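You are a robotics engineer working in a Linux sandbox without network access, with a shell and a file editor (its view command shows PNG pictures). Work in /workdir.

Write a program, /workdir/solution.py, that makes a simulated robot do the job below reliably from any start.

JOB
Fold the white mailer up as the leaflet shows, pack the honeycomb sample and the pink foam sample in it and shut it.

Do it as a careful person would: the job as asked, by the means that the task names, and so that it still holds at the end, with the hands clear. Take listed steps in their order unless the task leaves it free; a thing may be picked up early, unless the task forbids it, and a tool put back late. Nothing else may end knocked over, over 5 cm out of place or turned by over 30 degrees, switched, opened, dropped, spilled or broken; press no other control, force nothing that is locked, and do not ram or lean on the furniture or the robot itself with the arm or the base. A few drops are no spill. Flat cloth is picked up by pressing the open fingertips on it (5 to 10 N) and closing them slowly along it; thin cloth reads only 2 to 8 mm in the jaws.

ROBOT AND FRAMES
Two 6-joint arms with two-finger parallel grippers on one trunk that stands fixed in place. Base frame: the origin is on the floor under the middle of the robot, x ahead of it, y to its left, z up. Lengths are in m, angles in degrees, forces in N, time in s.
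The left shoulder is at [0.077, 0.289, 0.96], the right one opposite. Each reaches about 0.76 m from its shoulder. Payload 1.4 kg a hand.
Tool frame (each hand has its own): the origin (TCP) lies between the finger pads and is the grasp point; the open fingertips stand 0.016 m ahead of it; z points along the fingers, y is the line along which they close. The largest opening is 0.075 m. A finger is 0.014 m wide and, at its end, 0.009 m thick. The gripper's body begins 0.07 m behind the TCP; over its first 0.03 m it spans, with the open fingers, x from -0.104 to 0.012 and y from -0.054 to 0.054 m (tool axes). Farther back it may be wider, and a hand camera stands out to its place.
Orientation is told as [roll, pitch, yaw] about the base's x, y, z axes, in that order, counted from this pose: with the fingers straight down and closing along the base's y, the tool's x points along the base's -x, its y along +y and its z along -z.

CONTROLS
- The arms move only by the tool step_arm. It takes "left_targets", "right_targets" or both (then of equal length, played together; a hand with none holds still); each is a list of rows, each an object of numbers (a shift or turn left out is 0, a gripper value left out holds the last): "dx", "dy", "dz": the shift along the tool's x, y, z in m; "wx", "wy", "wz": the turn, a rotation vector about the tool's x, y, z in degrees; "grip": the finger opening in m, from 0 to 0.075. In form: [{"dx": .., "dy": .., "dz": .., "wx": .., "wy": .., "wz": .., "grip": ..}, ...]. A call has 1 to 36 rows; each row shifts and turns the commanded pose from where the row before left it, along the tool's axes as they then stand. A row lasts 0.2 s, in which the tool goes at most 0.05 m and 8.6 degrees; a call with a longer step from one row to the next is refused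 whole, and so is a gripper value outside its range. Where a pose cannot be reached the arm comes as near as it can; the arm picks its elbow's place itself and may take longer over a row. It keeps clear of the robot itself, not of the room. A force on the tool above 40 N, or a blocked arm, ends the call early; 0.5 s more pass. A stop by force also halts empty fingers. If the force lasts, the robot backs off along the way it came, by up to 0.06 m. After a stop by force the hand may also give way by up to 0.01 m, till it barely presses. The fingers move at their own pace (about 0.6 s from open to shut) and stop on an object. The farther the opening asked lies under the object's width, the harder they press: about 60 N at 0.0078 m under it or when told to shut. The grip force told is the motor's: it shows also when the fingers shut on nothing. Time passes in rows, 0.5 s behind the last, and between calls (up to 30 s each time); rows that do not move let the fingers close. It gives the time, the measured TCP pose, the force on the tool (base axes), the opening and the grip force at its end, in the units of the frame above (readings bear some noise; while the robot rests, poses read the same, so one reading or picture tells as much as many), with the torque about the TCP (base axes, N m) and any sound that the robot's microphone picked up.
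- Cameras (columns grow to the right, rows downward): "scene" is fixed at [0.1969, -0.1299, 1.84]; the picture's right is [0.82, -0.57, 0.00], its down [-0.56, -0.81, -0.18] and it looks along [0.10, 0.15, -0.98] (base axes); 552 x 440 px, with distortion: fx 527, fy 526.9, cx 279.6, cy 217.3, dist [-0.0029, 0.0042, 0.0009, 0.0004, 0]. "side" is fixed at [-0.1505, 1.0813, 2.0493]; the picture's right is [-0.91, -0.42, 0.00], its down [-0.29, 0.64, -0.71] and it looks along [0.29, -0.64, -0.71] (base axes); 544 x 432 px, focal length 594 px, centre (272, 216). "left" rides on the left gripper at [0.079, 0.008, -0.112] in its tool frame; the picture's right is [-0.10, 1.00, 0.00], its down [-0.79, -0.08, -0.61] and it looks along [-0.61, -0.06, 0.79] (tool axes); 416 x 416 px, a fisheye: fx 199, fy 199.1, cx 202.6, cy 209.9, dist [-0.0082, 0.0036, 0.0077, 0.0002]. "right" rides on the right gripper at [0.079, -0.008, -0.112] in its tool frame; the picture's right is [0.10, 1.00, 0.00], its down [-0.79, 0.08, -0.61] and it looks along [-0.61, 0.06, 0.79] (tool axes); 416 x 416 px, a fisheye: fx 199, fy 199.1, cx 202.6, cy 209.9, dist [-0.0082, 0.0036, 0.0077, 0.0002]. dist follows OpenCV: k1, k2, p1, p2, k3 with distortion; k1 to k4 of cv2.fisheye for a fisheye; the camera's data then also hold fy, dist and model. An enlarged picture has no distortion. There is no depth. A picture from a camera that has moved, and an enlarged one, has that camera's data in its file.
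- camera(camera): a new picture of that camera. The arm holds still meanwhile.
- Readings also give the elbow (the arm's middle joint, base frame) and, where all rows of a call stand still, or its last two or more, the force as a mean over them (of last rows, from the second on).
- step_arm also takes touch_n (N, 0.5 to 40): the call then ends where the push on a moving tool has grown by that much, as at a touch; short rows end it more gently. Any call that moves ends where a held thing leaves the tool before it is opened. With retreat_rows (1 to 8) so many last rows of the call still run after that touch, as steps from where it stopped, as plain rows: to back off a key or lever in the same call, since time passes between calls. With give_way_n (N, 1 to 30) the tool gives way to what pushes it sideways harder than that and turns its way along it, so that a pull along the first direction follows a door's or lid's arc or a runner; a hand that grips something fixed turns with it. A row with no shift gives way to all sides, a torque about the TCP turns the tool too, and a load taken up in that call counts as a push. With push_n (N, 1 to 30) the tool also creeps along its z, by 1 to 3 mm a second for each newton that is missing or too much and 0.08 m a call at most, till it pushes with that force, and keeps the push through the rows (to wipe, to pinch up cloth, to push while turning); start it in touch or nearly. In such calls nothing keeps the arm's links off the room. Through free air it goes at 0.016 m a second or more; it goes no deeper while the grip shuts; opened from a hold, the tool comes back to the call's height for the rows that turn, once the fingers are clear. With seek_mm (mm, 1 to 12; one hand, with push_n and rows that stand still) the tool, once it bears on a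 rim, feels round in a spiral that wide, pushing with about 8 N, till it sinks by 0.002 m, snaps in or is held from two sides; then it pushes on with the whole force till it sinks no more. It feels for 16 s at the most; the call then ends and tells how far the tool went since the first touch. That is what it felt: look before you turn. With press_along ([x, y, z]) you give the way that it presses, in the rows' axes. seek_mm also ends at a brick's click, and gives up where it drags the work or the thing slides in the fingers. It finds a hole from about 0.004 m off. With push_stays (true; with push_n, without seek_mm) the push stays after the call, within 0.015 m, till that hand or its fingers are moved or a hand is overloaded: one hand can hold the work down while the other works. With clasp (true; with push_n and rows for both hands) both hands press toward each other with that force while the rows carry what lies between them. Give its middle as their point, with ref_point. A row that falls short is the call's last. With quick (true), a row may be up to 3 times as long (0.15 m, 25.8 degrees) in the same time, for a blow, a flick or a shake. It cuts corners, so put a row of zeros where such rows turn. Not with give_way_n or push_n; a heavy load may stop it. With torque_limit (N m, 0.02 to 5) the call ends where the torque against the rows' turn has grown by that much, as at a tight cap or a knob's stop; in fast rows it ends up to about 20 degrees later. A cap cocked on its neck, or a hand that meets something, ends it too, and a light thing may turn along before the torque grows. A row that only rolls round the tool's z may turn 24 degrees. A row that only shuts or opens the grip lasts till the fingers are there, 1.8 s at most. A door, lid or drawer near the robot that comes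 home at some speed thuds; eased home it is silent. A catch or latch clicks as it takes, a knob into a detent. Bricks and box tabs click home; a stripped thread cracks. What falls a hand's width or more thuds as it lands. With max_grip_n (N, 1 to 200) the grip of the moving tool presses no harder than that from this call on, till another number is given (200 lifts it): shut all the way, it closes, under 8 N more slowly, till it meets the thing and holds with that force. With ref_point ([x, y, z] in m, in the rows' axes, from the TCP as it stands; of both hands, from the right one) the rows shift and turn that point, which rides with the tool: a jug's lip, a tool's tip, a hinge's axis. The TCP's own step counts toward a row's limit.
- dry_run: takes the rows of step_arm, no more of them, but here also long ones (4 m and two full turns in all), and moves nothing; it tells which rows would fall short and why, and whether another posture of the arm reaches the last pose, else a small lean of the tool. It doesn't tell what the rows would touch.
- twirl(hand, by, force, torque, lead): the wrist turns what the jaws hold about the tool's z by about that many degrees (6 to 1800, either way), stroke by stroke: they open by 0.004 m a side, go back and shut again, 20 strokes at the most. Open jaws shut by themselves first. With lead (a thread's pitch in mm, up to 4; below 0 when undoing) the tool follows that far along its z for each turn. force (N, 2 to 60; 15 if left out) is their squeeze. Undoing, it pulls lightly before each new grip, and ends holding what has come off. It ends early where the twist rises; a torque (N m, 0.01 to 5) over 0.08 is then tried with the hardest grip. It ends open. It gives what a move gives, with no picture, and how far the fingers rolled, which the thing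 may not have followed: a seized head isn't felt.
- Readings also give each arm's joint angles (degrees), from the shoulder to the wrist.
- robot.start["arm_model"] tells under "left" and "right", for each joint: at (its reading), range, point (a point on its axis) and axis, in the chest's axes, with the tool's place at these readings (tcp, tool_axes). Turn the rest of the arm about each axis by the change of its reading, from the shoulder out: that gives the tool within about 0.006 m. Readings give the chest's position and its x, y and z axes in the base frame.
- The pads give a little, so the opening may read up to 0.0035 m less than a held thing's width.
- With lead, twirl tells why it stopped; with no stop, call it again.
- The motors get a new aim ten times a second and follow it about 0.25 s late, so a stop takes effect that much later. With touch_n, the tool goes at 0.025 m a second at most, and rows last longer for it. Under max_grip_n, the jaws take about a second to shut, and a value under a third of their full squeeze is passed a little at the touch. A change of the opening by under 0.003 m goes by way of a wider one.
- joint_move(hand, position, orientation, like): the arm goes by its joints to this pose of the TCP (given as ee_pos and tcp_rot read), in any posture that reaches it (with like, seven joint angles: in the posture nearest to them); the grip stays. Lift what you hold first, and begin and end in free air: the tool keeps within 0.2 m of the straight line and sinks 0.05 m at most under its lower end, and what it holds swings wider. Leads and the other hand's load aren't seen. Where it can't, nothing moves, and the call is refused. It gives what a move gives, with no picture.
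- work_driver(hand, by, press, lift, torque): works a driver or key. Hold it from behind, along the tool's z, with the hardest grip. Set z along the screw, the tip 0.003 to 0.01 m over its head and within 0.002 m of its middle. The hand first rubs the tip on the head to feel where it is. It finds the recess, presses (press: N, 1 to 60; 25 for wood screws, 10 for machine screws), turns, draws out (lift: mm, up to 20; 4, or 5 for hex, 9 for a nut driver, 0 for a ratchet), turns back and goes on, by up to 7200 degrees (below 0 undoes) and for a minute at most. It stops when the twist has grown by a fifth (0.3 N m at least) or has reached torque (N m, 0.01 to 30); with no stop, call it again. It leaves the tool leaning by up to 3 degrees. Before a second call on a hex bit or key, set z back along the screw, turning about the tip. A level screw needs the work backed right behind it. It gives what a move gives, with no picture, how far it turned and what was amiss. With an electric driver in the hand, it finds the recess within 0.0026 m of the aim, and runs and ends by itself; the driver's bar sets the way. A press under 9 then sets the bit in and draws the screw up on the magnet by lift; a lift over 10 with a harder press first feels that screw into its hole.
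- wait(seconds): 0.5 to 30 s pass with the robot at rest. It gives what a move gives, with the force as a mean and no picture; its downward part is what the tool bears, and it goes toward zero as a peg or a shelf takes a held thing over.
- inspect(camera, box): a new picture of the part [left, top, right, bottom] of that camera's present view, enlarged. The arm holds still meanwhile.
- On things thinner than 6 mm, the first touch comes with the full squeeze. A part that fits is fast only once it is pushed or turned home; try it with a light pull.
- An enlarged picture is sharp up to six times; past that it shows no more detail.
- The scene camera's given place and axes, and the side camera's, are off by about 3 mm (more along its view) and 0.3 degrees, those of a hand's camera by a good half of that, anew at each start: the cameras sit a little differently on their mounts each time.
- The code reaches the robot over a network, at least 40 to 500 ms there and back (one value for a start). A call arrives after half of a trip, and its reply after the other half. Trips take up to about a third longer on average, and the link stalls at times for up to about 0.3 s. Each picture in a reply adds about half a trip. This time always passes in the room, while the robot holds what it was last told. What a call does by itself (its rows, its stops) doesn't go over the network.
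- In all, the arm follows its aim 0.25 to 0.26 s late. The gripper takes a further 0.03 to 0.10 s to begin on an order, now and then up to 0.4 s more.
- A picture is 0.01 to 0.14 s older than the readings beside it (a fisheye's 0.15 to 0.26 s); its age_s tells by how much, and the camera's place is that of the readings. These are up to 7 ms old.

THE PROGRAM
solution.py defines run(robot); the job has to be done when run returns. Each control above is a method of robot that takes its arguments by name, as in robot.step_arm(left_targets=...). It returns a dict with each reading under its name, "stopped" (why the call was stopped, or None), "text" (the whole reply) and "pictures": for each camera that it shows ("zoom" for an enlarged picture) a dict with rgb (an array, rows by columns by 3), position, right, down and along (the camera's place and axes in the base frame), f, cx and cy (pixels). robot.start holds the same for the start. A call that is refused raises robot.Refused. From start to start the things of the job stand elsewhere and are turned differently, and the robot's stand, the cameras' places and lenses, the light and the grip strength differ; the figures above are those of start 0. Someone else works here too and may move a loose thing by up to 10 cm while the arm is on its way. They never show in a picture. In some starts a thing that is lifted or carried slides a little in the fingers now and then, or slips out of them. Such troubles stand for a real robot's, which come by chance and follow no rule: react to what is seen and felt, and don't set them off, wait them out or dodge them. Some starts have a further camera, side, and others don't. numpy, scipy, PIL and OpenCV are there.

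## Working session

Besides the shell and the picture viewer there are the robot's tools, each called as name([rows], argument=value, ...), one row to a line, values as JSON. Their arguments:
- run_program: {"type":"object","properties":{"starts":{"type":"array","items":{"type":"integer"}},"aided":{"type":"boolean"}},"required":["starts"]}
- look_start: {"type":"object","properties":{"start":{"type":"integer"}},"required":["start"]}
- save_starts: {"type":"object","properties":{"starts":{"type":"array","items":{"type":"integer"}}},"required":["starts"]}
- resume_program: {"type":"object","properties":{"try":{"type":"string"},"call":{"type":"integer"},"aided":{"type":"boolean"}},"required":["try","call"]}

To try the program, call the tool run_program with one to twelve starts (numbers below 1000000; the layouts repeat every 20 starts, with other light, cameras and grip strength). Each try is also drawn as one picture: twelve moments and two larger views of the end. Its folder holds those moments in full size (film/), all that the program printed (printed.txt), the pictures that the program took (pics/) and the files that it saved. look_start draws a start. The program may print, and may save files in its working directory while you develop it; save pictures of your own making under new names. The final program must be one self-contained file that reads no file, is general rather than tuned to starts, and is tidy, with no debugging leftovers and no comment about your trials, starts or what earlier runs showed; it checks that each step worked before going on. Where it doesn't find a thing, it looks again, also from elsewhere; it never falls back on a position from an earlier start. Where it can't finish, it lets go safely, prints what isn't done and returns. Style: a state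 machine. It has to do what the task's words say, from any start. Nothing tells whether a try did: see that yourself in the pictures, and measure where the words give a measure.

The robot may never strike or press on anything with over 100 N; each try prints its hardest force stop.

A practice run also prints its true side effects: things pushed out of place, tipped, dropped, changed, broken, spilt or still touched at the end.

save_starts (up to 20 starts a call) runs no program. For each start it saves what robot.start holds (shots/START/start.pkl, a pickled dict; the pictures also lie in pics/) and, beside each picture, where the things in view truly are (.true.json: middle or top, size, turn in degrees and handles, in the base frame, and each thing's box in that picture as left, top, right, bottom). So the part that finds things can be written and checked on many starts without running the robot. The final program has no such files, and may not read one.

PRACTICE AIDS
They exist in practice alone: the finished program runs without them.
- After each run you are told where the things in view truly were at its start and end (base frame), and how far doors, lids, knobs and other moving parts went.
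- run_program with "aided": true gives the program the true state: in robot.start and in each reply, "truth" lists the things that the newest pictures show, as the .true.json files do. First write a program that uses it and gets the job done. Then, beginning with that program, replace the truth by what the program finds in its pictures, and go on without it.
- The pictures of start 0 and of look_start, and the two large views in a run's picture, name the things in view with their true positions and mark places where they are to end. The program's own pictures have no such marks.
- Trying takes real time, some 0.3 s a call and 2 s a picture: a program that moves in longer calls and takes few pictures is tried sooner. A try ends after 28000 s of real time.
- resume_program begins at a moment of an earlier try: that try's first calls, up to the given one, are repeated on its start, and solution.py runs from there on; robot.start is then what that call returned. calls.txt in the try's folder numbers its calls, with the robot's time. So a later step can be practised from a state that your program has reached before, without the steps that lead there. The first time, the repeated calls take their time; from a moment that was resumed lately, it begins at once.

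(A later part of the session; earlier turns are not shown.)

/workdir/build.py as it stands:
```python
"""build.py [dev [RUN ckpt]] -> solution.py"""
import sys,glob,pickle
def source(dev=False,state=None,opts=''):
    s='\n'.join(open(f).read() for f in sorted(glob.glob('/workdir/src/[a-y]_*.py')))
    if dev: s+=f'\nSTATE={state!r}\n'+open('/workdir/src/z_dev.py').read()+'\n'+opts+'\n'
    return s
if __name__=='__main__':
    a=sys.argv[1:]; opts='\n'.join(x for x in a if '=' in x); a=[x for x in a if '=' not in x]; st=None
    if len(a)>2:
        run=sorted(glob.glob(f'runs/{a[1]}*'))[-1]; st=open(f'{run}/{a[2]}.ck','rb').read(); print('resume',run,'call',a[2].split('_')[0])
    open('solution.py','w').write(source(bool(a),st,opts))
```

```bash
cd /workdir && OMP_NUM_THREADS=1 timeout 500 python dry2.py 11 fold_ears 2>&1 | grep -A6 fold_back | cut -c1-200 | head -12; python build.py dev && python -c "import solution" && rm -f log.txt
```

```text
  fold_back 1493 /18 {'l': '40..107 51..82 67..98 -23..61'}   
```

run_program(starts=[33,1002,1018,1024,1052,1020,1056,1001,1007,1009,1030,1031], aided=true)

```text
start 33: the program ran to its end; ended at 1536 s after 670 calls; force stops 0; side effects: none; picture: runs/072_start33/film.png
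truly, at the start (base frame, m): white mailer middle [0.28, 0.195, 0.741], turned -65.0 degrees; honeycomb sample middle [0.282, -0.213, 0.749], turned -83.0 degrees; white mailer inside top [0.284, 0.196, 0.743], turned -65.0 degrees; pink foam sample middle [0.462, -0.171, 0.748], turned 97.0 degrees; white mailer back wall middle [0.354, 0.229, 0.741], turned to -0.0 degrees (shut 90.0, open 0.0); glue pot middle [0.546, -0.6, 1.009], turned 90.0 degrees; white mailer left back ear middle [0.303, 0.335, 0.741], turned to 0.0 degrees (shut 90.0, open 0.0); white mailer lid middle [0.426, 0.262, 0.741], turned to -0.0 degrees (shut 90.0, open 0.0); white mailer left outer wall middle [0.226, 0.311, 0.741], turned to -0.0 degrees (shut 90.0, open 0.0); rubber stamp middle [0.496, -0.78, 1.003], turned -90.0 degrees; white mailer right back ear middle [0.402, 0.122, 0.741], turned to 0.0 degrees (shut 90.0, open 0.0); white mailer front wall middle [0.207, 0.16, 0.741], turned to 0.0 degrees (shut 90.0, open 0.0); white mailer left lid wing middle [0.38, 0.361, 0.741], turned to 0.0 degrees (shut 90.0, open 0.0); white mailer right outer wall middle [0.334, 0.079, 0.741], turned to -0.0 degrees (shut 90.0, open 0.0); white mailer left wall top middle [0.212, 0.34, 0.741], turned to -0.0 degrees (shut 90.0, open 0.0); white mailer right lid wing middle [0.472, 0.164, 0.741], turned to 0.0 degrees (shut 90.0, open 0.0)
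truly, at the end (base frame, m): white mailer middle [0.388, 0.115, 0.741], turned -86.0 degrees; honeycomb sample middle [0.407, 0.12, 0.752], turned -87.0 degrees; white mailer inside top [0.392, 0.115, 0.743], turned -86.0 degrees; pink foam sample middle [0.399, 0.126, 0.769], turned 91.0 degrees; white mailer right wall top middle [0.395, 0.02, 0.801], turned to 82.1 degrees (shut 90.0, open 0.0); white mailer left wall top middle [0.382, 0.21, 0.801], turned to 82.3 degrees (shut 90.0, open 0.0); white mailer right outer wall middle [0.395, 0.017, 0.771], turned to 89.6 degrees (shut 90.0, open 0.0); white mailer right front ear middle [0.365, 0.018, 0.77], turned to 89.4 degrees (shut 90.0, open 0.0); white mailer right inner wall middle [0.394, 0.024, 0.773], turned to 97.2 degrees (shut 90.0, open 0.0); white mailer left outer wall middle [0.382, 0.213, 0.771], turned to 89.6 degrees (shut 90.0, open 0.0); white mailer right lid wing middle [0.397, 0.03, 0.777], turned to 95.5 degrees (shut 90.0, open 0.0); white mailer right back ear middle [0.424, 0.022, 0.77], turned to 89.4 degrees (shut 90.0, open 0.0); white mailer left front ear middle [0.353, 0.208, 0.77], turned to 89.4 degrees (shut 90.0, open 0.0); white mailer left inner wall middle [0.382, 0.206, 0.773], turned to 96.9 degrees (shut 90.0, open 0.0); white mailer left back ear middle [0.411, 0.212, 0.77], turned to 89.4 degrees (shut 90.0, open 0.0); white mailer left lid wing middle [0.386, 0.2, 0.777], turned to 94.8 degrees (shut 90.0, open 0.0)
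truly, parts that move: white mailer back wall turns from 90 (shut) to 0 (open) degrees: -0 at the start, -0 to 138 on the way, 89.2 at the end; white mailer left back ear turns from 90 (shut) to 0 (open) degrees: 0 at the start, -1.2 to 141.9 on the way, 89.4 at the end; white mailer lid turns from 90 (shut) to 0 (open) degrees: -0 at the start, -5.1 to 93.4 on the way, 93.1 at the end; white mailer left outer wall turns from 90 (shut) to 0 (open) degrees: -0 at the start, -0 to 90.4 on the way, 89.6 at the end; white mailer right back ear turns from 90 (shut) to 0 (open) degrees: 0 at the start, -4.9 to 143.2 on the way, 89.4 at the end; white mailer front wall turns from 90 (shut) to 0 (open) degrees: 0 at the start, 0 to 146.6 on the way, 89.1 at the end; white mailer left lid wing turns from 90 (shut) to 0 (open) degrees: 0 at the start, -0.5 to 160.2 on the way, 94.8 at the end; white mailer right outer wall turns from 90 (shut) to 0 (open) degrees: -0 at the start, -0.1 to 90.4 on the way, 89.6 at the end
END None {'place_blank': 3, 'shut_lid': 3}

start 1002: the program ran to its end; ended at 1603 s after 640 calls; force stops 0; side effects: none; picture: runs/072_start1002/film.png
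truly, at the start (base frame, m): white mailer middle [0.472, 0.02, 0.741], turned -71.0 degrees; honeycomb sample middle [0.426, -0.273, 0.749], turned -38.0 degrees; white mailer inside top [0.475, 0.022, 0.743], turned -71.0 degrees; pink foam sample middle [0.578, -0.295, 0.748], turned -157.0 degrees; white mailer left inner wall middle [0.408, 0.202, 0.741], turned to -0.0 degrees (shut 90.0, open 0.0); white mailer left wall top middle [0.418, 0.172, 0.741], turned to -0.0 degrees (shut 90.0, open 0.0); white mailer left outer wall middle [0.429, 0.141, 0.741], turned to -0.0 degrees (shut 90.0, open 0.0); white mailer left front ear middle [0.358, 0.105, 0.741], turned to -0.0 degrees (shut 90.0, open 0.0); white mailer left back ear middle [0.508, 0.158, 0.741], turned to 0.0 degrees (shut 90.0, open 0.0); glue pot middle [0.696, -0.7, 1.009], turned 90.0 degrees
truly, at the end (base frame, m): white mailer middle [0.386, 0.117, 0.741], turned -86.0 degrees; honeycomb sample middle [0.385, 0.126, 0.752], turned 95.0 degrees; white mailer inside top [0.39, 0.117, 0.743], turned -86.0 degrees; pink foam sample middle [0.388, 0.125, 0.769], turned -88.0 degrees; white mailer right wall top middle [0.393, 0.022, 0.801], turned to 81.4 degrees (shut 90.0, open 0.0); white mailer left wall top middle [0.379, 0.212, 0.801], turned to 80.8 degrees (shut 90.0, open 0.0); white mailer right outer wall middle [0.393, 0.019, 0.771], turned to 89.6 degrees (shut 90.0, open 0.0); white mailer left outer wall middle [0.379, 0.215, 0.771], turned to 89.6 degrees (shut 90.0, open 0.0); white mailer right front ear middle [0.363, 0.02, 0.77], turned to 89.4 degrees (shut 90.0, open 0.0); white mailer right inner wall middle [0.392, 0.026, 0.773], turned to 97.8 degrees (shut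 90.0, open 0.0); white mailer left front ear middle [0.35, 0.21, 0.77], turned to 89.4 degrees (shut 90.0, open 0.0); white mailer left inner wall middle [0.38, 0.208, 0.773], turned to 98.4 degrees (shut 90.0, open 0.0); white mailer right lid wing middle [0.395, 0.032, 0.777], turned to 95.8 degrees (shut 90.0, open 0.0); white mailer right back ear middle [0.422, 0.024, 0.77], turned to 89.4 degrees (shut 90.0, open 0.0); white mailer left back ear middle [0.409, 0.214, 0.77], turned to 89.4 degrees (shut 90.0, open 0.0); white mailer left lid wing middle [0.384, 0.202, 0.777], turned to 95.7 degrees (shut 90.0, open 0.0)
truly, parts that move: white mailer left inner wall turns from 90 (shut) to 0 (open) degrees: -0 at the start, -1.5 to 111.7 on the way, 98.4 at the end; white mailer left wall top turns from 90 (shut) to 0 (open) degrees: -0 at the start, -0.2 to 98.1 on the way, 80.8 at the end; white mailer left outer wall turns from 90 (shut) to 0 (open) degrees: -0 at the start, -0 to 90.3 on the way, 89.6 at the end; white mailer left front ear turns from 90 (shut) to 0 (open) degrees: -0 at the start, -12.4 to 143.6 on the way, 89.4 at the end; white mailer left back ear turns from 90 (shut) to 0 (open) degrees: 0 at the start, -1.1 to 141.4 on the way, 89.4 at the end; white mailer right front ear turns from 90 (shut) to 0 (open) degrees: -0 at the start, -12.4 to 144.7 on the way, 89.4 at the end; white mailer front wall turns from 90 (shut) to 0 (open) degrees: 0 at the start, 0 to 142.3 on the way, 89.2 at the end; white mailer right outer wall turns from 90 (shut) to 0 (open) degrees: -0 at the start, -0.1 to 90 on the way, 89.6 at the end
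END None {}

start 1018: the program ran to its end; ended at 1591 s after 680 calls; force stops 0; side effects: none; picture: runs/072_start1018/film.png
truly, at the start (base frame, m): white mailer middle [0.456, 0.037, 0.741], turned -74.0 degrees; honeycomb sample middle [0.381, -0.276, 0.749], turned -162.0 degrees; white mailer inside top [0.46, 0.038, 0.743], turned -74.0 degrees; pink foam sample middle [0.539, -0.329, 0.748], turned -54.0 degrees; white mailer left front ear middle [0.348, 0.128, 0.741], turned to -0.0 degrees (shut 90.0, open 0.0); white mailer front wall middle [0.378, 0.015, 0.741], turned to 0.0 degrees (shut 90.0, open 0.0); white mailer left outer wall middle [0.421, 0.16, 0.741], turned to -0.0 degrees (shut 90.0, open 0.0); white mailer left wall top middle [0.413, 0.192, 0.741], turned to -0.0 degrees (shut 90.0, open 0.0); white mailer left inner wall middle [0.404, 0.223, 0.741], turned to -0.0 degrees (shut 90.0, open 0.0); white mailer left back ear middle [0.501, 0.171, 0.741], turned to 0.0 degrees (shut 90.0, open 0.0); white mailer right front ear middle [0.411, -0.098, 0.741], turned to -0.0 degrees (shut 90.0, open 0.0); white mailer back wall middle [0.534, 0.059, 0.741], turned to -0.0 degrees (shut 90.0, open 0.0); white mailer right outer wall middle [0.49, -0.086, 0.741], turned to -0.0 degrees (shut 90.0, open 0.0); white mailer right wall top middle [0.499, -0.118, 0.741], turned to -0.0 degrees (shut 90.0, open 0.0); white mailer left lid wing middle [0.581, 0.185, 0.741], turned to 0.0 degrees (shut 90.0, open 0.0); white mailer right back ear middle [0.564, -0.055, 0.741], turned to 0.0 degrees (shut 90.0, open 0.0)
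truly, at the end (base frame, m): white mailer middle [0.386, 0.117, 0.741], turned -86.0 degrees; honeycomb sample middle [0.388, 0.122, 0.752], turned -84.0 degrees; white mailer inside top [0.39, 0.117, 0.743], turned -86.0 degrees; pink foam sample middle [0.389, 0.125, 0.769], turned 95.0 degrees; white mailer right wall top middle [0.393, 0.022, 0.801], turned to 81.3 degrees (shut 90.0, open 0.0); white mailer left wall top middle [0.379, 0.212, 0.801], turned to 81.0 degrees (shut 90.0, open 0.0); white mailer right outer wall middle [0.394, 0.018, 0.771], turned to 89.6 degrees (shut 90.0, open 0.0); white mailer right front ear middle [0.364, 0.019, 0.77], turned to 89.4 degrees (shut 90.0, open 0.0); white mailer left outer wall middle [0.379, 0.215, 0.771], turned to 89.6 degrees (shut 90.0, open 0.0); white mailer right inner wall middle [0.393, 0.025, 0.773], turned to 97.9 degrees (shut 90.0, open 0.0); white mailer right lid wing middle [0.395, 0.032, 0.777], turned to 94.6 degrees (shut 90.0, open 0.0); white mailer left front ear middle [0.35, 0.209, 0.77], turned to 89.4 degrees (shut 90.0, open 0.0); white mailer right back ear middle [0.422, 0.024, 0.77], turned to 89.4 degrees (shut 90.0, open 0.0); white mailer left inner wall middle [0.379, 0.208, 0.773], turned to 98.2 degrees (shut 90.0, open 0.0); white mailer left lid wing middle [0.383, 0.202, 0.777], turned to 95.3 degrees (shut 90.0, open 0.0); white mailer left back ear middle [0.408, 0.214, 0.77], turned to 89.4 degrees (shut 90.0, open 0.0)
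truly, parts that move: white mailer left front ear turns from 90 (shut) to 0 (open) degrees: -0 at the start, -19.9 to 149.1 on the way, 89.4 at the end; white mailer front wall turns from 90 (shut) to 0 (open) degrees: 0 at the start, 0 to 145.2 on the way, 89.1 at the end; white mailer left outer wall turns from 90 (shut) to 0 (open) degrees: -0 at the start, -0 to 90.4 on the way, 89.6 at the end; white mailer left wall top turns from 90 (shut) to 0 (open) degrees: -0 at the start, -0.1 to 99.4 on the way, 81 at the end; white mailer left inner wall turns from 90 (shut) to 0 (open) degrees: -0 at the start, -1.6 to 110.9 on the way, 98.2 at the end; white mailer left back ear turns from 90 (shut) to 0 (open) degrees: 0 at the start, -1.2 to 142.8 on the way, 89.4 at the end; white mailer right front ear turns from 90 (shut) to 0 (open) degrees: -0 at the start, -19.9 to 144.8 on the way, 89.4 at the end; white mailer back wall turns from 90 (shut) to 0 (open) degrees: -0 at the start, -0 to 138.1 on the way, 89.5 at the end
END None {'shut_lid': 3}

start 1024: the program ran to its end; ended at 1494 s after 662 calls; force stops 0; side effects: none; picture: runs/072_start1024/film.png
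truly, at the start (base frame, m): white mailer middle [0.45, 0.091, 0.741], turned -93.0 degrees; honeycomb sample middle [0.439, -0.214, 0.749], turned 53.0 degrees; white mailer inside top [0.454, 0.091, 0.743], turned -93.0 degrees; pink foam sample middle [0.571, -0.188, 0.748], turned -37.0 degrees; white mailer front wall middle [0.369, 0.095, 0.741], turned to 0.0 degrees (shut 90.0, open 0.0); white mailer right front ear middle [0.365, -0.022, 0.741], turned to -0.0 degrees (shut 90.0, open 0.0); white mailer left front ear middle [0.377, 0.212, 0.741], turned to -0.0 degrees (shut 90.0, open 0.0); white mailer right outer wall middle [0.443, -0.037, 0.741], turned to -0.0 degrees (shut 90.0, open 0.0); white mailer left outer wall middle [0.457, 0.219, 0.741], turned to -0.0 degrees (shut 90.0, open 0.0); white mailer right wall top middle [0.442, -0.07, 0.741], turned to -0.0 degrees (shut 90.0, open 0.0); white mailer back wall middle [0.531, 0.087, 0.741], turned to -0.0 degrees (shut 90.0, open 0.0); white mailer left wall top middle [0.458, 0.252, 0.741], turned to -0.0 degrees (shut 90.0, open 0.0); white mailer right inner wall middle [0.44, -0.102, 0.741], turned to -0.0 degrees (shut 90.0, open 0.0); white mailer left inner wall middle [0.46, 0.284, 0.741], turned to -0.0 degrees (shut 90.0, open 0.0); white mailer right back ear middle [0.524, -0.03, 0.741], turned to 0.0 degrees (shut 90.0, open 0.0); white mailer left back ear middle [0.536, 0.204, 0.741], turned to 0.0 degrees (shut 90.0, open 0.0)
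truly, at the end (base frame, m): white mailer middle [0.39, 0.117, 0.741], turned -84.0 degrees; honeycomb sample middle [0.389, 0.119, 0.752], turned 92.0 degrees; white mailer inside top [0.394, 0.117, 0.743], turned -84.0 degrees; pink foam sample middle [0.395, 0.118, 0.769], turned 96.0 degrees; white mailer right wall top middle [0.4, 0.022, 0.801], turned to 81.7 degrees (shut 90.0, open 0.0); white mailer left wall top middle [0.38, 0.211, 0.801], turned to 80.8 degrees (shut 90.0, open 0.0); white mailer right outer wall middle [0.401, 0.019, 0.771], turned to 89.6 degrees (shut 90.0, open 0.0); white mailer right front ear middle [0.371, 0.019, 0.77], turned to 89.4 degrees (shut 90.0, open 0.0); white mailer right inner wall middle [0.4, 0.026, 0.773], turned to 97.6 degrees (shut 90.0, open 0.0); white mailer left outer wall middle [0.38, 0.215, 0.771], turned to 89.6 degrees (shut 90.0, open 0.0); white mailer right lid wing middle [0.402, 0.032, 0.777], turned to 93.9 degrees (shut 90.0, open 0.0); white mailer right back ear middle [0.429, 0.025, 0.77], turned to 89.4 degrees (shut 90.0, open 0.0); white mailer left front ear middle [0.351, 0.208, 0.77], turned to 89.4 degrees (shut 90.0, open 0.0); white mailer left inner wall middle [0.381, 0.208, 0.773], turned to 98.5 degrees (shut 90.0, open 0.0); white mailer left lid wing middle [0.384, 0.202, 0.777], turned to 94.5 degrees (shut 90.0, open 0.0); white mailer left back ear middle [0.409, 0.214, 0.77], turned to 89.5 degrees (shut 90.0, open 0.0)
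truly, parts that move: white mailer front wall turns from 90 (shut) to 0 (open) degrees: 0 at the start, 0 to 144.2 on the way, 89.2 at the end; white mailer right front ear turns from 90 (shut) to 0 (open) degrees: -0 at the start, -17.5 to 143 on the way, 89.4 at the end; white mailer left front ear turns from 90 (shut) to 0 (open) degrees: -0 at the start, -17.5 to 142.6 on the way, 89.4 at the end; white mailer right outer wall turns from 90 (shut) to 0 (open) degrees: -0 at the start, -0.1 to 90 on the way, 89.6 at the end; white mailer left outer wall turns from 90 (shut) to 0 (open) degrees: -0 at the start, -0 to 90.3 on the way, 89.6 at the end; white mailer right wall top turns from 90 (shut) to 0 (open) degrees: -0 at the start, -0 to 98.5 on the way, 81.7 at the end; white mailer back wall turns from 90 (shut) to 0 (open) degrees: -0 at the start, -0 to 138.3 on the way, 90.1 at the end; white mailer left wall top turns from 90 (shut) to 0 (open) degrees: -0 at the start, -0 to 98.9 on the way, 80.8 at the end
END None {}

start 1052: the program ran to its end; ended at 1374 s after 668 calls; force stops 0; side effects: none; picture: runs/072_start1052/film.png
truly, at the start (base frame, m): white mailer middle [0.37, 0.199, 0.741], turned -115.0 degrees; honeycomb sample middle [0.368, -0.232, 0.749], turned -121.0 degrees; white mailer inside top [0.374, 0.198, 0.743], turned -115.0 degrees; pink foam sample middle [0.492, -0.073, 0.748], turned -169.0 degrees; white mailer right front ear middle [0.249, 0.126, 0.741], turned to -0.0 degrees (shut 90.0, open 0.0); white mailer front wall middle [0.297, 0.233, 0.741], turned to 0.0 degrees (shut 90.0, open 0.0); white mailer right outer wall middle [0.317, 0.083, 0.741], turned to -0.0 degrees (shut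 90.0, open 0.0); white mailer right wall top middle [0.303, 0.053, 0.741], turned to -0.0 degrees (shut 90.0, open 0.0); white mailer right inner wall middle [0.29, 0.024, 0.741], turned to -0.0 degrees (shut 90.0, open 0.0); white mailer right back ear middle [0.393, 0.06, 0.741], turned to 0.0 degrees (shut 90.0, open 0.0); white mailer back wall middle [0.444, 0.166, 0.741], turned to -0.0 degrees (shut 90.0, open 0.0); white mailer left front ear middle [0.346, 0.339, 0.741], turned to -0.0 degrees (shut 90.0, open 0.0); glue pot middle [0.646, -0.6, 1.009], turned 90.0 degrees; white mailer left outer wall middle [0.423, 0.316, 0.741], turned to -0.0 degrees (shut 90.0, open 0.0); white mailer right lid wing middle [0.471, 0.034, 0.741], turned to 0.0 degrees (shut 90.0, open 0.0); white mailer left back ear middle [0.491, 0.273, 0.741], turned to 0.0 degrees (shut 90.0, open 0.0)
truly, at the end (base frame, m): white mailer middle [0.38, 0.12, 0.741], turned -86.0 degrees; honeycomb sample middle [0.384, 0.13, 0.752], turned -84.0 degrees; white mailer inside top [0.384, 0.12, 0.743], turned -86.0 degrees; pink foam sample middle [0.385, 0.134, 0.769], turned -84.0 degrees; white mailer right wall top middle [0.387, 0.025, 0.801], turned to 81.4 degrees (shut 90.0, open 0.0); white mailer left wall top middle [0.372, 0.215, 0.801], turned to 81.3 degrees (shut 90.0, open 0.0); white mailer right outer wall middle [0.387, 0.022, 0.771], turned to 89.6 degrees (shut 90.0, open 0.0); white mailer right front ear middle [0.358, 0.023, 0.77], turned to 89.4 degrees (shut 90.0, open 0.0); white mailer right inner wall middle [0.387, 0.029, 0.773], turned to 97.8 degrees (shut 90.0, open 0.0); white mailer left outer wall middle [0.372, 0.218, 0.771], turned to 89.6 degrees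 (shut 90.0, open 0.0); white mailer right lid wing middle [0.388, 0.035, 0.777], turned to 95.0 degrees (shut 90.0, open 0.0); white mailer right back ear middle [0.416, 0.027, 0.769], turned to 89.5 degrees (shut 90.0, open 0.0); white mailer left front ear middle [0.343, 0.213, 0.77], turned to 89.4 degrees (shut 90.0, open 0.0); white mailer left inner wall middle [0.373, 0.211, 0.773], turned to 97.9 degrees (shut 90.0, open 0.0); white mailer left lid wing middle [0.375, 0.205, 0.777], turned to 95.3 degrees (shut 90.0, open 0.0); white mailer left back ear middle [0.401, 0.217, 0.769], turned to 89.5 degrees (shut 90.0, open 0.0)
truly, parts that move: white mailer right front ear turns from 90 (shut) to 0 (open) degrees: -0 at the start, -13.3 to 146.5 on the way, 89.4 at the end; white mailer front wall turns from 90 (shut) to 0 (open) degrees: 0 at the start, 0 to 142.8 on the way, 89.2 at the end; white mailer right outer wall turns from 90 (shut) to 0 (open) degrees: -0 at the start, -0.1 to 90 on the way, 89.6 at the end; white mailer right wall top turns from 90 (shut) to 0 (open) degrees: -0 at the start, -0 to 98.1 on the way, 81.4 at the end; white mailer right inner wall turns from 90 (shut) to 0 (open) degrees: -0 at the start, -0 to 110.8 on the way, 97.8 at the end; white mailer right back ear turns from 90 (shut) to 0 (open) degrees: 0 at the start, -5 to 138.8 on the way, 89.5 at the end; white mailer back wall turns from 90 (shut) to 0 (open) degrees: -0 at the start, -0 to 138 on the way, 90.7 at the end; white mailer left front ear turns from 90 (shut) to 0 (open) degrees: -0 at the start, -13.3 to 145.4 on the way, 89.4 at the end
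END None {'place_blank': 3}

start 1020: the program ran to its end; ended at 1587 s after 632 calls; force stops 0; side effects: none; picture: runs/072_start1020/film.png
truly, at the start (base frame, m): white mailer middle [0.282, 0.13, 0.741], turned -78.0 degrees; honeycomb sample middle [0.476, -0.117, 0.749], turned -173.0 degrees; white mailer inside top [0.286, 0.131, 0.743], turned -78.0 degrees; pink foam sample middle [0.349, -0.199, 0.748], turned -133.0 degrees; white mailer back wall middle [0.361, 0.147, 0.741], turned to -0.0 degrees (shut 90.0, open 0.0); white mailer left outer wall middle [0.256, 0.255, 0.741], turned to -0.0 degrees (shut 90.0, open 0.0); white mailer left back ear middle [0.336, 0.261, 0.741], turned to 0.0 degrees (shut 90.0, open 0.0); white mailer front wall middle [0.203, 0.114, 0.741], turned to 0.0 degrees (shut 90.0, open 0.0); white mailer left wall top middle [0.249, 0.288, 0.741], turned to -0.0 degrees (shut 90.0, open 0.0); white mailer left front ear middle [0.18, 0.229, 0.741], turned to -0.0 degrees (shut 90.0, open 0.0); white mailer left inner wall middle [0.242, 0.319, 0.741], turned to -0.0 degrees (shut 90.0, open 0.0); white mailer lid middle [0.439, 0.163, 0.741], turned to -0.0 degrees (shut 90.0, open 0.0); white mailer left lid wing middle [0.417, 0.269, 0.741], turned to 0.0 degrees (shut 90.0, open 0.0); white mailer right outer wall middle [0.308, 0.005, 0.741], turned to -0.0 degrees (shut 90.0, open 0.0); white mailer right back ear middle [0.383, 0.031, 0.741], turned to 0.0 degrees (shut 90.0, open 0.0); white mailer right front ear middle [0.228, -0.001, 0.741], turned to -0.0 degrees (shut 90.0, open 0.0)
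truly, at the end (base frame, m): white mailer middle [0.384, 0.116, 0.741], turned -88.0 degrees; honeycomb sample middle [0.385, 0.121, 0.752], turned -87.0 degrees; white mailer inside top [0.388, 0.116, 0.743], turned -88.0 degrees; pink foam sample middle [0.388, 0.119, 0.769], turned -88.0 degrees; white mailer right wall top middle [0.387, 0.021, 0.801], turned to 81.9 degrees (shut 90.0, open 0.0); white mailer left wall top middle [0.38, 0.211, 0.801], turned to 81.2 degrees (shut 90.0, open 0.0); white mailer right outer wall middle [0.387, 0.018, 0.771], turned to 89.6 degrees (shut 90.0, open 0.0); white mailer left outer wall middle [0.38, 0.215, 0.771], turned to 89.6 degrees (shut 90.0, open 0.0); white mailer right inner wall middle [0.387, 0.025, 0.773], turned to 97.3 degrees (shut 90.0, open 0.0); white mailer right front ear middle [0.358, 0.02, 0.77], turned to 89.4 degrees (shut 90.0, open 0.0); white mailer left front ear middle [0.351, 0.21, 0.77], turned to 89.4 degrees (shut 90.0, open 0.0); white mailer right back ear middle [0.416, 0.022, 0.769], turned to 89.5 degrees (shut 90.0, open 0.0); white mailer right lid wing middle [0.388, 0.032, 0.777], turned to 96.5 degrees (shut 90.0, open 0.0); white mailer left inner wall middle [0.38, 0.208, 0.773], turned to 98.0 degrees (shut 90.0, open 0.0); white mailer left lid wing middle [0.382, 0.201, 0.777], turned to 95.7 degrees (shut 90.0, open 0.0); white mailer left back ear middle [0.409, 0.212, 0.769], turned to 89.5 degrees (shut 90.0, open 0.0)
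truly, parts that move: white mailer back wall turns from 90 (shut) to 0 (open) degrees: -0 at the start, -0 to 138.2 on the way, 90.8 at the end; white mailer left outer wall turns from 90 (shut) to 0 (open) degrees: -0 at the start, -0 to 90.3 on the way, 89.6 at the end; white mailer left back ear turns from 90 (shut) to 0 (open) degrees: 0 at the start, -1.2 to 143.1 on the way, 89.5 at the end; white mailer front wall turns from 90 (shut) to 0 (open) degrees: 0 at the start, 0 to 146.3 on the way, 89.2 at the end; white mailer left wall top turns from 90 (shut) to 0 (open) degrees: -0 at the start, -0 to 99 on the way, 81.2 at the end; white mailer left front ear turns from 90 (shut) to 0 (open) degrees: -0 at the start, -22.9 to 149.5 on the way, 89.4 at the end; white mailer left inner wall turns from 90 (shut) to 0 (open) degrees: -0 at the start, -0 to 111.6 on the way, 98 at the end; white mailer lid turns from 90 (shut) to 0 (open) degrees: -0 at the start, -2.9 to 91.8 on the way, 91.8 at the end
END None {'place_blank': 3}

start 1056: the program ran to its end; ended at 1492 s after 689 calls; force stops 0; side effects: none; picture: runs/072_start1056/film.png
truly, at the start (base frame, m): white mailer middle [0.399, 0.236, 0.741], turned -107.0 degrees; honeycomb sample middle [0.455, -0.013, 0.749], turned 161.0 degrees; white mailer inside top [0.403, 0.234, 0.743], turned -107.0 degrees; pink foam sample middle [0.483, -0.174, 0.748], turned 93.0 degrees; white mailer front wall middle [0.322, 0.259, 0.741], turned to 0.0 degrees (shut 90.0, open 0.0); white mailer right front ear middle [0.289, 0.146, 0.741], turned to -0.0 degrees (shut 90.0, open 0.0); white mailer left front ear middle [0.357, 0.371, 0.741], turned to -0.0 degrees (shut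 90.0, open 0.0); white mailer right outer wall middle [0.363, 0.113, 0.741], turned to -0.0 degrees (shut 90.0, open 0.0); white mailer left outer wall middle [0.436, 0.358, 0.741], turned to -0.0 degrees (shut 90.0, open 0.0); white mailer back wall middle [0.477, 0.212, 0.741], turned to -0.0 degrees (shut 90.0, open 0.0); white mailer right wall top middle [0.353, 0.081, 0.741], turned to -0.0 degrees (shut 90.0, open 0.0); white mailer left wall top middle [0.445, 0.39, 0.741], turned to -0.0 degrees (shut 90.0, open 0.0); white mailer right back ear middle [0.442, 0.1, 0.741], turned to 0.0 degrees (shut 90.0, open 0.0); white mailer right inner wall middle [0.344, 0.051, 0.741], turned to -0.0 degrees (shut 90.0, open 0.0); white mailer left back ear middle [0.509, 0.325, 0.741], turned to 0.0 degrees (shut 90.0, open 0.0); white mailer left inner wall middle [0.454, 0.42, 0.741], turned to -0.0 degrees (shut 90.0, open 0.0)
truly, at the end (base frame, m): white mailer middle [0.395, 0.108, 0.741], turned -88.0 degrees; honeycomb sample middle [0.396, 0.114, 0.752], turned -88.0 degrees; white mailer inside top [0.399, 0.108, 0.743], turned -88.0 degrees; pink foam sample middle [0.397, 0.11, 0.769], turned 92.0 degrees; white mailer right wall top middle [0.398, 0.013, 0.801], turned to 81.1 degrees (shut 90.0, open 0.0); white mailer left wall top middle [0.391, 0.203, 0.801], turned to 80.9 degrees (shut 90.0, open 0.0); white mailer right outer wall middle [0.398, 0.01, 0.771], turned to 89.6 degrees (shut 90.0, open 0.0); white mailer right front ear middle [0.37, 0.012, 0.769], turned to 89.5 degrees (shut 90.0, open 0.0); white mailer right inner wall middle [0.398, 0.017, 0.773], turned to 98.1 degrees (shut 90.0, open 0.0); white mailer right lid wing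 middle [0.406, 0.024, 0.781], turned to 95.9 degrees (shut 90.0, open 0.0); white mailer left outer wall middle [0.391, 0.207, 0.771], turned to 89.6 degrees (shut 90.0, open 0.0); white mailer right back ear middle [0.431, 0.014, 0.772], turned to 89.5 degrees (shut 90.0, open 0.0); white mailer left front ear middle [0.363, 0.202, 0.769], turned to 89.5 degrees (shut 90.0, open 0.0); white mailer left inner wall middle [0.392, 0.2, 0.773], turned to 98.3 degrees (shut 90.0, open 0.0); white mailer left lid wing middle [0.4, 0.194, 0.781], turned to 94.0 degrees (shut 90.0, open 0.0); white mailer left back ear middle [0.424, 0.204, 0.772], turned to 89.4 degrees (shut 90.0, open 0.0)
truly, parts that move: white mailer front wall turns from 90 (shut) to 0 (open) degrees: 0 at the start, 0 to 143.8 on the way, 91.3 at the end; white mailer right front ear turns from 90 (shut) to 0 (open) degrees: -0 at the start, -16.3 to 145.2 on the way, 89.5 at the end; white mailer left front ear turns from 90 (shut) to 0 (open) degrees: -0 at the start, -16.3 to 147.8 on the way, 89.5 at the end; white mailer right outer wall turns from 90 (shut) to 0 (open) degrees: -0 at the start, -0.1 to 90.4 on the way, 89.6 at the end; white mailer left outer wall turns from 90 (shut) to 0 (open) degrees: -0 at the start, -0 to 90.4 on the way, 89.6 at the end; white mailer back wall turns from 90 (shut) to 0 (open) degrees: -0 at the start, -0 to 138.4 on the way, 82.4 at the end; white mailer right wall top turns from 90 (shut) to 0 (open) degrees: -0 at the start, -0 to 99.1 on the way, 81.1 at the end; white mailer left wall top turns from 90 (shut) to 0 (open) degrees: -0 at the start, -0 to 99.2 on the way, 80.9 at the end
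END None {'place_blank': 3, 'shut_lid': 3}

start 1001: the program ran to its end; ended at 1522 s after 705 calls; force stops 0; side effects: none; picture: runs/072_start1001/film.png
truly, at the start (base frame, m): white mailer middle [0.375, 0.073, 0.741], turned -99.0 degrees; honeycomb sample middle [0.36, -0.284, 0.749], turned 16.0 degrees; white mailer inside top [0.379, 0.072, 0.743], turned -99.0 degrees; pink foam sample middle [0.5, -0.159, 0.748], turned -178.0 degrees; white mailer front wall middle [0.295, 0.086, 0.741], turned to 0.0 degrees (shut 90.0, open 0.0); white mailer left front ear middle [0.314, 0.201, 0.741], turned to -0.0 degrees (shut 90.0, open 0.0); white mailer right front ear middle [0.278, -0.031, 0.741], turned to -0.0 degrees (shut 90.0, open 0.0); white mailer left outer wall middle [0.395, 0.199, 0.741], turned to -0.0 degrees (shut 90.0, open 0.0); white mailer back wall middle [0.455, 0.06, 0.741], turned to -0.0 degrees (shut 90.0, open 0.0); white mailer right outer wall middle [0.355, -0.054, 0.741], turned to -0.0 degrees (shut 90.0, open 0.0); white mailer left wall top middle [0.4, 0.232, 0.741], turned to -0.0 degrees (shut 90.0, open 0.0); white mailer left back ear middle [0.472, 0.176, 0.741], turned to 0.0 degrees (shut 90.0, open 0.0); white mailer right wall top middle [0.35, -0.086, 0.741], turned to -0.0 degrees (shut 90.0, open 0.0); white mailer right back ear middle [0.435, -0.056, 0.741], turned to 0.0 degrees (shut 90.0, open 0.0); white mailer left inner wall middle [0.405, 0.263, 0.741], turned to -0.0 degrees (shut 90.0, open 0.0); white mailer right inner wall middle [0.345, -0.118, 0.741], turned to -0.0 degrees (shut 90.0, open 0.0)
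truly, at the end (base frame, m): white mailer middle [0.385, 0.109, 0.741], turned -88.0 degrees; honeycomb sample middle [0.402, 0.112, 0.752], turned 94.0 degrees; white mailer inside top [0.389, 0.109, 0.743], turned -88.0 degrees; pink foam sample middle [0.398, 0.115, 0.769], turned -85.0 degrees; white mailer right wall top middle [0.388, 0.013, 0.801], turned to 81.4 degrees (shut 90.0, open 0.0); white mailer left wall top middle [0.381, 0.204, 0.801], turned to 81.3 degrees (shut 90.0, open 0.0); white mailer right outer wall middle [0.388, 0.01, 0.771], turned to 89.6 degrees (shut 90.0, open 0.0); white mailer right front ear middle [0.359, 0.012, 0.77], turned to 89.4 degrees (shut 90.0, open 0.0); white mailer right inner wall middle [0.388, 0.017, 0.773], turned to 97.9 degrees (shut 90.0, open 0.0); white mailer left outer wall middle [0.381, 0.207, 0.771], turned to 89.6 degrees (shut 90.0, open 0.0); white mailer right lid wing middle [0.391, 0.023, 0.777], turned to 94.8 degrees (shut 90.0, open 0.0); white mailer right back ear middle [0.417, 0.014, 0.77], turned to 89.4 degrees (shut 90.0, open 0.0); white mailer left front ear middle [0.352, 0.203, 0.77], turned to 89.4 degrees (shut 90.0, open 0.0); white mailer left inner wall middle [0.382, 0.2, 0.773], turned to 97.9 degrees (shut 90.0, open 0.0); white mailer left lid wing middle [0.385, 0.194, 0.777], turned to 95.3 degrees (shut 90.0, open 0.0); white mailer left back ear middle [0.411, 0.205, 0.77], turned to 89.4 degrees (shut 90.0, open 0.0)
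truly, parts that move: white mailer front wall turns from 90 (shut) to 0 (open) degrees: 0 at the start, 0 to 143.7 on the way, 89.1 at the end; white mailer left front ear turns from 90 (shut) to 0 (open) degrees: -0 at the start, -15.9 to 147.7 on the way, 89.4 at the end; white mailer right front ear turns from 90 (shut) to 0 (open) degrees: -0 at the start, -15.9 to 146.2 on the way, 89.4 at the end; white mailer left outer wall turns from 90 (shut) to 0 (open) degrees: -0 at the start, -0 to 90.4 on the way, 89.6 at the end; white mailer back wall turns from 90 (shut) to 0 (open) degrees: -0 at the start, -0 to 137.9 on the way, 89.4 at the end; white mailer right outer wall turns from 90 (shut) to 0 (open) degrees: -0 at the start, -0.1 to 90.4 on the way, 89.6 at the end; white mailer left wall top turns from 90 (shut) to 0 (open) degrees: -0 at the start, -0 to 99.3 on the way, 81.3 at the end; white mailer left back ear turns from 90 (shut) to 0 (open) degrees: 0 at the start, -1.1 to 136.4 on the way, 89.4 at the end
END None {'place_blank': 3, 'shut_lid': 3}

start 1007: the program ran to its end; ended at 1454 s after 653 calls; force stops 0; side effects: none; picture: runs/072_start1007/film.png
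truly, at the start (base frame, m): white mailer middle [0.259, 0.119, 0.741], turned -90.0 degrees; honeycomb sample middle [0.289, -0.193, 0.749], turned -43.0 degrees; white mailer inside top [0.263, 0.119, 0.743], turned -90.0 degrees; pink foam sample middle [0.453, -0.149, 0.748], turned 153.0 degrees; glue pot middle [0.546, -0.6, 1.009], turned 90.0 degrees; white mailer back wall middle [0.34, 0.119, 0.741], turned to -0.0 degrees (shut 90.0, open 0.0); white mailer front wall middle [0.178, 0.119, 0.741], turned to 0.0 degrees (shut 90.0, open 0.0); white mailer right outer wall middle [0.259, -0.009, 0.741], turned to -0.0 degrees (shut 90.0, open 0.0); white mailer right back ear middle [0.339, 0.002, 0.741], turned to 0.0 degrees (shut 90.0, open 0.0); white mailer right front ear middle [0.179, 0.002, 0.741], turned to -0.0 degrees (shut 90.0, open 0.0); white mailer right wall top middle [0.259, -0.042, 0.741], turned to -0.0 degrees (shut 90.0, open 0.0); white mailer left outer wall middle [0.259, 0.247, 0.741], turned to -0.0 degrees (shut 90.0, open 0.0); rubber stamp middle [0.496, -0.78, 1.003], turned -90.0 degrees; white mailer lid middle [0.419, 0.119, 0.741], turned to -0.0 degrees (shut 90.0, open 0.0); white mailer right inner wall middle [0.259, -0.074, 0.741], turned to -0.0 degrees (shut 90.0, open 0.0); white mailer left back ear middle [0.338, 0.237, 0.741], turned to 0.0 degrees (shut 90.0, open 0.0)
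truly, at the end (base frame, m): white mailer middle [0.385, 0.118, 0.741], turned -84.0 degrees; honeycomb sample middle [0.384, 0.117, 0.752], turned 96.0 degrees; white mailer inside top [0.389, 0.118, 0.743], turned -84.0 degrees; pink foam sample middle [0.387, 0.12, 0.769], turned -85.0 degrees; white mailer left wall top middle [0.375, 0.212, 0.801], turned to 81.1 degrees (shut 90.0, open 0.0); white mailer right wall top middle [0.395, 0.023, 0.801], turned to 81.9 degrees (shut 90.0, open 0.0); white mailer left outer wall middle [0.374, 0.216, 0.771], turned to 89.6 degrees (shut 90.0, open 0.0); white mailer right outer wall middle [0.396, 0.02, 0.771], turned to 89.6 degrees (shut 90.0, open 0.0); white mailer left front ear middle [0.346, 0.209, 0.77], turned to 89.4 degrees (shut 90.0, open 0.0); white mailer left inner wall middle [0.375, 0.209, 0.773], turned to 98.2 degrees (shut 90.0, open 0.0); white mailer right front ear middle [0.366, 0.02, 0.77], turned to 89.4 degrees (shut 90.0, open 0.0); white mailer right inner wall middle [0.395, 0.027, 0.773], turned to 97.3 degrees (shut 90.0, open 0.0); white mailer left lid wing middle [0.377, 0.202, 0.777], turned to 95.4 degrees (shut 90.0, open 0.0); white mailer left back ear middle [0.403, 0.215, 0.769], turned to 89.5 degrees (shut 90.0, open 0.0); white mailer right lid wing middle [0.396, 0.033, 0.777], turned to 94.8 degrees (shut 90.0, open 0.0); white mailer right back ear middle [0.424, 0.026, 0.769], turned to 89.5 degrees (shut 90.0, open 0.0)
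truly, parts that move: white mailer back wall turns from 90 (shut) to 0 (open) degrees: -0 at the start, -0 to 138.4 on the way, 90.9 at the end; white mailer front wall turns from 90 (shut) to 0 (open) degrees: 0 at the start, 0 to 146.5 on the way, 89.1 at the end; white mailer right outer wall turns from 90 (shut) to 0 (open) degrees: -0 at the start, -0.1 to 90.4 on the way, 89.6 at the end; white mailer right back ear turns from 90 (shut) to 0 (open) degrees: 0 at the start, -5.6 to 144.7 on the way, 89.5 at the end; white mailer right front ear turns from 90 (shut) to 0 (open) degrees: -0 at the start, -23.5 to 140.6 on the way, 89.4 at the end; white mailer right wall top turns from 90 (shut) to 0 (open) degrees: -0 at the start, -0 to 99.5 on the way, 81.9 at the end; white mailer left outer wall turns from 90 (shut) to 0 (open) degrees: -0 at the start, -0 to 90.4 on the way, 89.6 at the end; white mailer lid turns from 90 (shut) to 0 (open) degrees: -0 at the start, -2.8 to 91.8 on the way, 91.8 at the end
END None {'place_blank': 3}

start 1009: the program ran to its end; ended at 1484 s after 723 calls; force stops 0; side effects: none; picture: runs/072_start1009/film.png
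truly, at the start (base frame, m): white mailer middle [0.285, 0.219, 0.741], turned -82.0 degrees; honeycomb sample middle [0.294, -0.115, 0.749], turned 53.0 degrees; white mailer inside top [0.289, 0.219, 0.743], turned -82.0 degrees; pink foam sample middle [0.484, 0.035, 0.748], turned 161.0 degrees; glue pot middle [0.546, -0.5, 1.009], turned 90.0 degrees; rubber stamp middle [0.496, -0.68, 1.003], turned -90.0 degrees; white mailer back wall middle [0.365, 0.231, 0.741], turned to -0.0 degrees (shut 90.0, open 0.0); white mailer left back ear middle [0.346, 0.347, 0.741], turned to 0.0 degrees (shut 90.0, open 0.0); white mailer left outer wall middle [0.266, 0.345, 0.741], turned to -0.0 degrees (shut 90.0, open 0.0); white mailer front wall middle [0.205, 0.207, 0.741], turned to 0.0 degrees (shut 90.0, open 0.0); white mailer lid middle [0.444, 0.242, 0.741], turned to -0.0 degrees (shut 90.0, open 0.0); white mailer left wall top middle [0.261, 0.378, 0.741], turned to -0.0 degrees (shut 90.0, open 0.0); white mailer left front ear middle [0.189, 0.323, 0.741], turned to -0.0 degrees (shut 90.0, open 0.0); white mailer right back ear middle [0.381, 0.114, 0.741], turned to 0.0 degrees (shut 90.0, open 0.0); white mailer right outer wall middle [0.304, 0.092, 0.741], turned to -0.0 degrees (shut 90.0, open 0.0); white mailer left lid wing middle [0.428, 0.35, 0.741], turned to 0.0 degrees (shut 90.0, open 0.0)
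truly, at the end (base frame, m): white mailer middle [0.386, 0.159, 0.741], turned -87.0 degrees; honeycomb sample middle [0.389, 0.166, 0.752], turned 95.0 degrees; white mailer inside top [0.39, 0.159, 0.743], turned -87.0 degrees; pink foam sample middle [0.391, 0.165, 0.769], turned -87.0 degrees; white mailer left wall top middle [0.381, 0.254, 0.801], turned to 81.1 degrees (shut 90.0, open 0.0); white mailer right wall top middle [0.39, 0.064, 0.801], turned to 81.8 degrees (shut 90.0, open 0.0); white mailer left outer wall middle [0.381, 0.257, 0.771], turned to 89.6 degrees (shut 90.0, open 0.0); white mailer right outer wall middle [0.39, 0.06, 0.771], turned to 89.6 degrees (shut 90.0, open 0.0); white mailer left front ear middle [0.352, 0.252, 0.77], turned to 89.4 degrees (shut 90.0, open 0.0); white mailer left inner wall middle [0.381, 0.25, 0.773], turned to 98.1 degrees (shut 90.0, open 0.0); white mailer right front ear middle [0.361, 0.062, 0.77], turned to 89.4 degrees (shut 90.0, open 0.0); white mailer right inner wall middle [0.39, 0.067, 0.773], turned to 97.4 degrees (shut 90.0, open 0.0); white mailer left lid wing middle [0.383, 0.244, 0.777], turned to 94.9 degrees (shut 90.0, open 0.0); white mailer left back ear middle [0.409, 0.255, 0.769], turned to 89.5 degrees (shut 90.0, open 0.0); white mailer right lid wing middle [0.392, 0.073, 0.777], turned to 92.4 degrees (shut 90.0, open 0.0); white mailer right back ear middle [0.419, 0.065, 0.769], turned to 89.5 degrees (shut 90.0, open 0.0)
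truly, parts that move: white mailer back wall turns from 90 (shut) to 0 (open) degrees: -0 at the start, -0 to 138.4 on the way, 90.6 at the end; white mailer left back ear turns from 90 (shut) to 0 (open) degrees: 0 at the start, -1.2 to 143.9 on the way, 89.5 at the end; white mailer left outer wall turns from 90 (shut) to 0 (open) degrees: -0 at the start, -0 to 90.4 on the way, 89.6 at the end; white mailer front wall turns from 90 (shut) to 0 (open) degrees: 0 at the start, 0 to 146.2 on the way, 89.2 at the end; white mailer lid turns from 90 (shut) to 0 (open) degrees: -0 at the start, -2.6 to 92 on the way, 92 at the end; white mailer left wall top turns from 90 (shut) to 0 (open) degrees: -0 at the start, -0 to 99.6 on the way, 81.1 at the end; white mailer left front ear turns from 90 (shut) to 0 (open) degrees: -0 at the start, -22.5 to 150.2 on the way, 89.4 at the end; white mailer right back ear turns from 90 (shut) to 0 (open) degrees: 0 at the start, -5.6 to 140.9 on the way, 89.5 at the end
END None {'make_room foam': 3}

start 1030: the program ran to its end; ended at 1342 s after 638 calls; force stops 0; side effects: none; picture: runs/072_start1030/film.png
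truly, at the start (base frame, m): white mailer middle [0.341, 0.286, 0.741], turned -58.0 degrees; honeycomb sample middle [0.454, -0.172, 0.749], turned 14.0 degrees; white mailer inside top [0.344, 0.288, 0.743], turned -58.0 degrees; pink foam sample middle [0.319, -0.073, 0.748], turned -7.0 degrees; glue pot middle [0.546, -0.5, 1.009], turned 90.0 degrees; rubber stamp middle [0.496, -0.68, 1.003], turned -90.0 degrees; white mailer front wall middle [0.273, 0.243, 0.741], turned to 0.0 degrees (shut 90.0, open 0.0); white mailer back wall middle [0.41, 0.329, 0.741], turned to -0.0 degrees (shut 90.0, open 0.0); white mailer right front ear middle [0.336, 0.144, 0.741], turned to -0.0 degrees (shut 90.0, open 0.0); white mailer right outer wall middle [0.409, 0.177, 0.741], turned to -0.0 degrees (shut 90.0, open 0.0); white mailer left front ear middle [0.211, 0.343, 0.741], turned to -0.0 degrees (shut 90.0, open 0.0); white mailer left outer wall middle [0.273, 0.394, 0.741], turned to -0.0 degrees (shut 90.0, open 0.0); white mailer right back ear middle [0.471, 0.229, 0.741], turned to 0.0 degrees (shut 90.0, open 0.0); white mailer right wall top middle [0.427, 0.15, 0.741], turned to -0.0 degrees (shut 90.0, open 0.0); white mailer left back ear middle [0.346, 0.427, 0.741], turned to 0.0 degrees (shut 90.0, open 0.0); white mailer left wall top middle [0.255, 0.422, 0.741], turned to -0.0 degrees (shut 90.0, open 0.0)
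truly, at the end (base frame, m): white mailer middle [0.392, 0.155, 0.741], turned -86.0 degrees; honeycomb sample middle [0.396, 0.162, 0.752], turned 95.0 degrees; white mailer inside top [0.396, 0.155, 0.743], turned -86.0 degrees; pink foam sample middle [0.397, 0.161, 0.769], turned 94.0 degrees; white mailer right wall top middle [0.399, 0.06, 0.801], turned to 82.2 degrees (shut 90.0, open 0.0); white mailer left wall top middle [0.385, 0.25, 0.801], turned to 80.8 degrees (shut 90.0, open 0.0); white mailer right outer wall middle [0.399, 0.057, 0.771], turned to 89.6 degrees (shut 90.0, open 0.0); white mailer left outer wall middle [0.385, 0.253, 0.771], turned to 89.6 degrees (shut 90.0, open 0.0); white mailer right front ear middle [0.37, 0.058, 0.77], turned to 89.4 degrees (shut 90.0, open 0.0); white mailer right inner wall middle [0.399, 0.064, 0.773], turned to 97.1 degrees (shut 90.0, open 0.0); white mailer left front ear middle [0.356, 0.248, 0.77], turned to 89.4 degrees (shut 90.0, open 0.0); white mailer left inner wall middle [0.385, 0.246, 0.773], turned to 98.4 degrees (shut 90.0, open 0.0); white mailer right lid wing middle [0.4, 0.07, 0.777], turned to 94.0 degrees (shut 90.0, open 0.0); white mailer right back ear middle [0.428, 0.062, 0.769], turned to 89.5 degrees (shut 90.0, open 0.0); white mailer left back ear middle [0.414, 0.252, 0.769], turned to 89.5 degrees (shut 90.0, open 0.0); white mailer left lid wing middle [0.388, 0.24, 0.777], turned to 95.3 degrees (shut 90.0, open 0.0)
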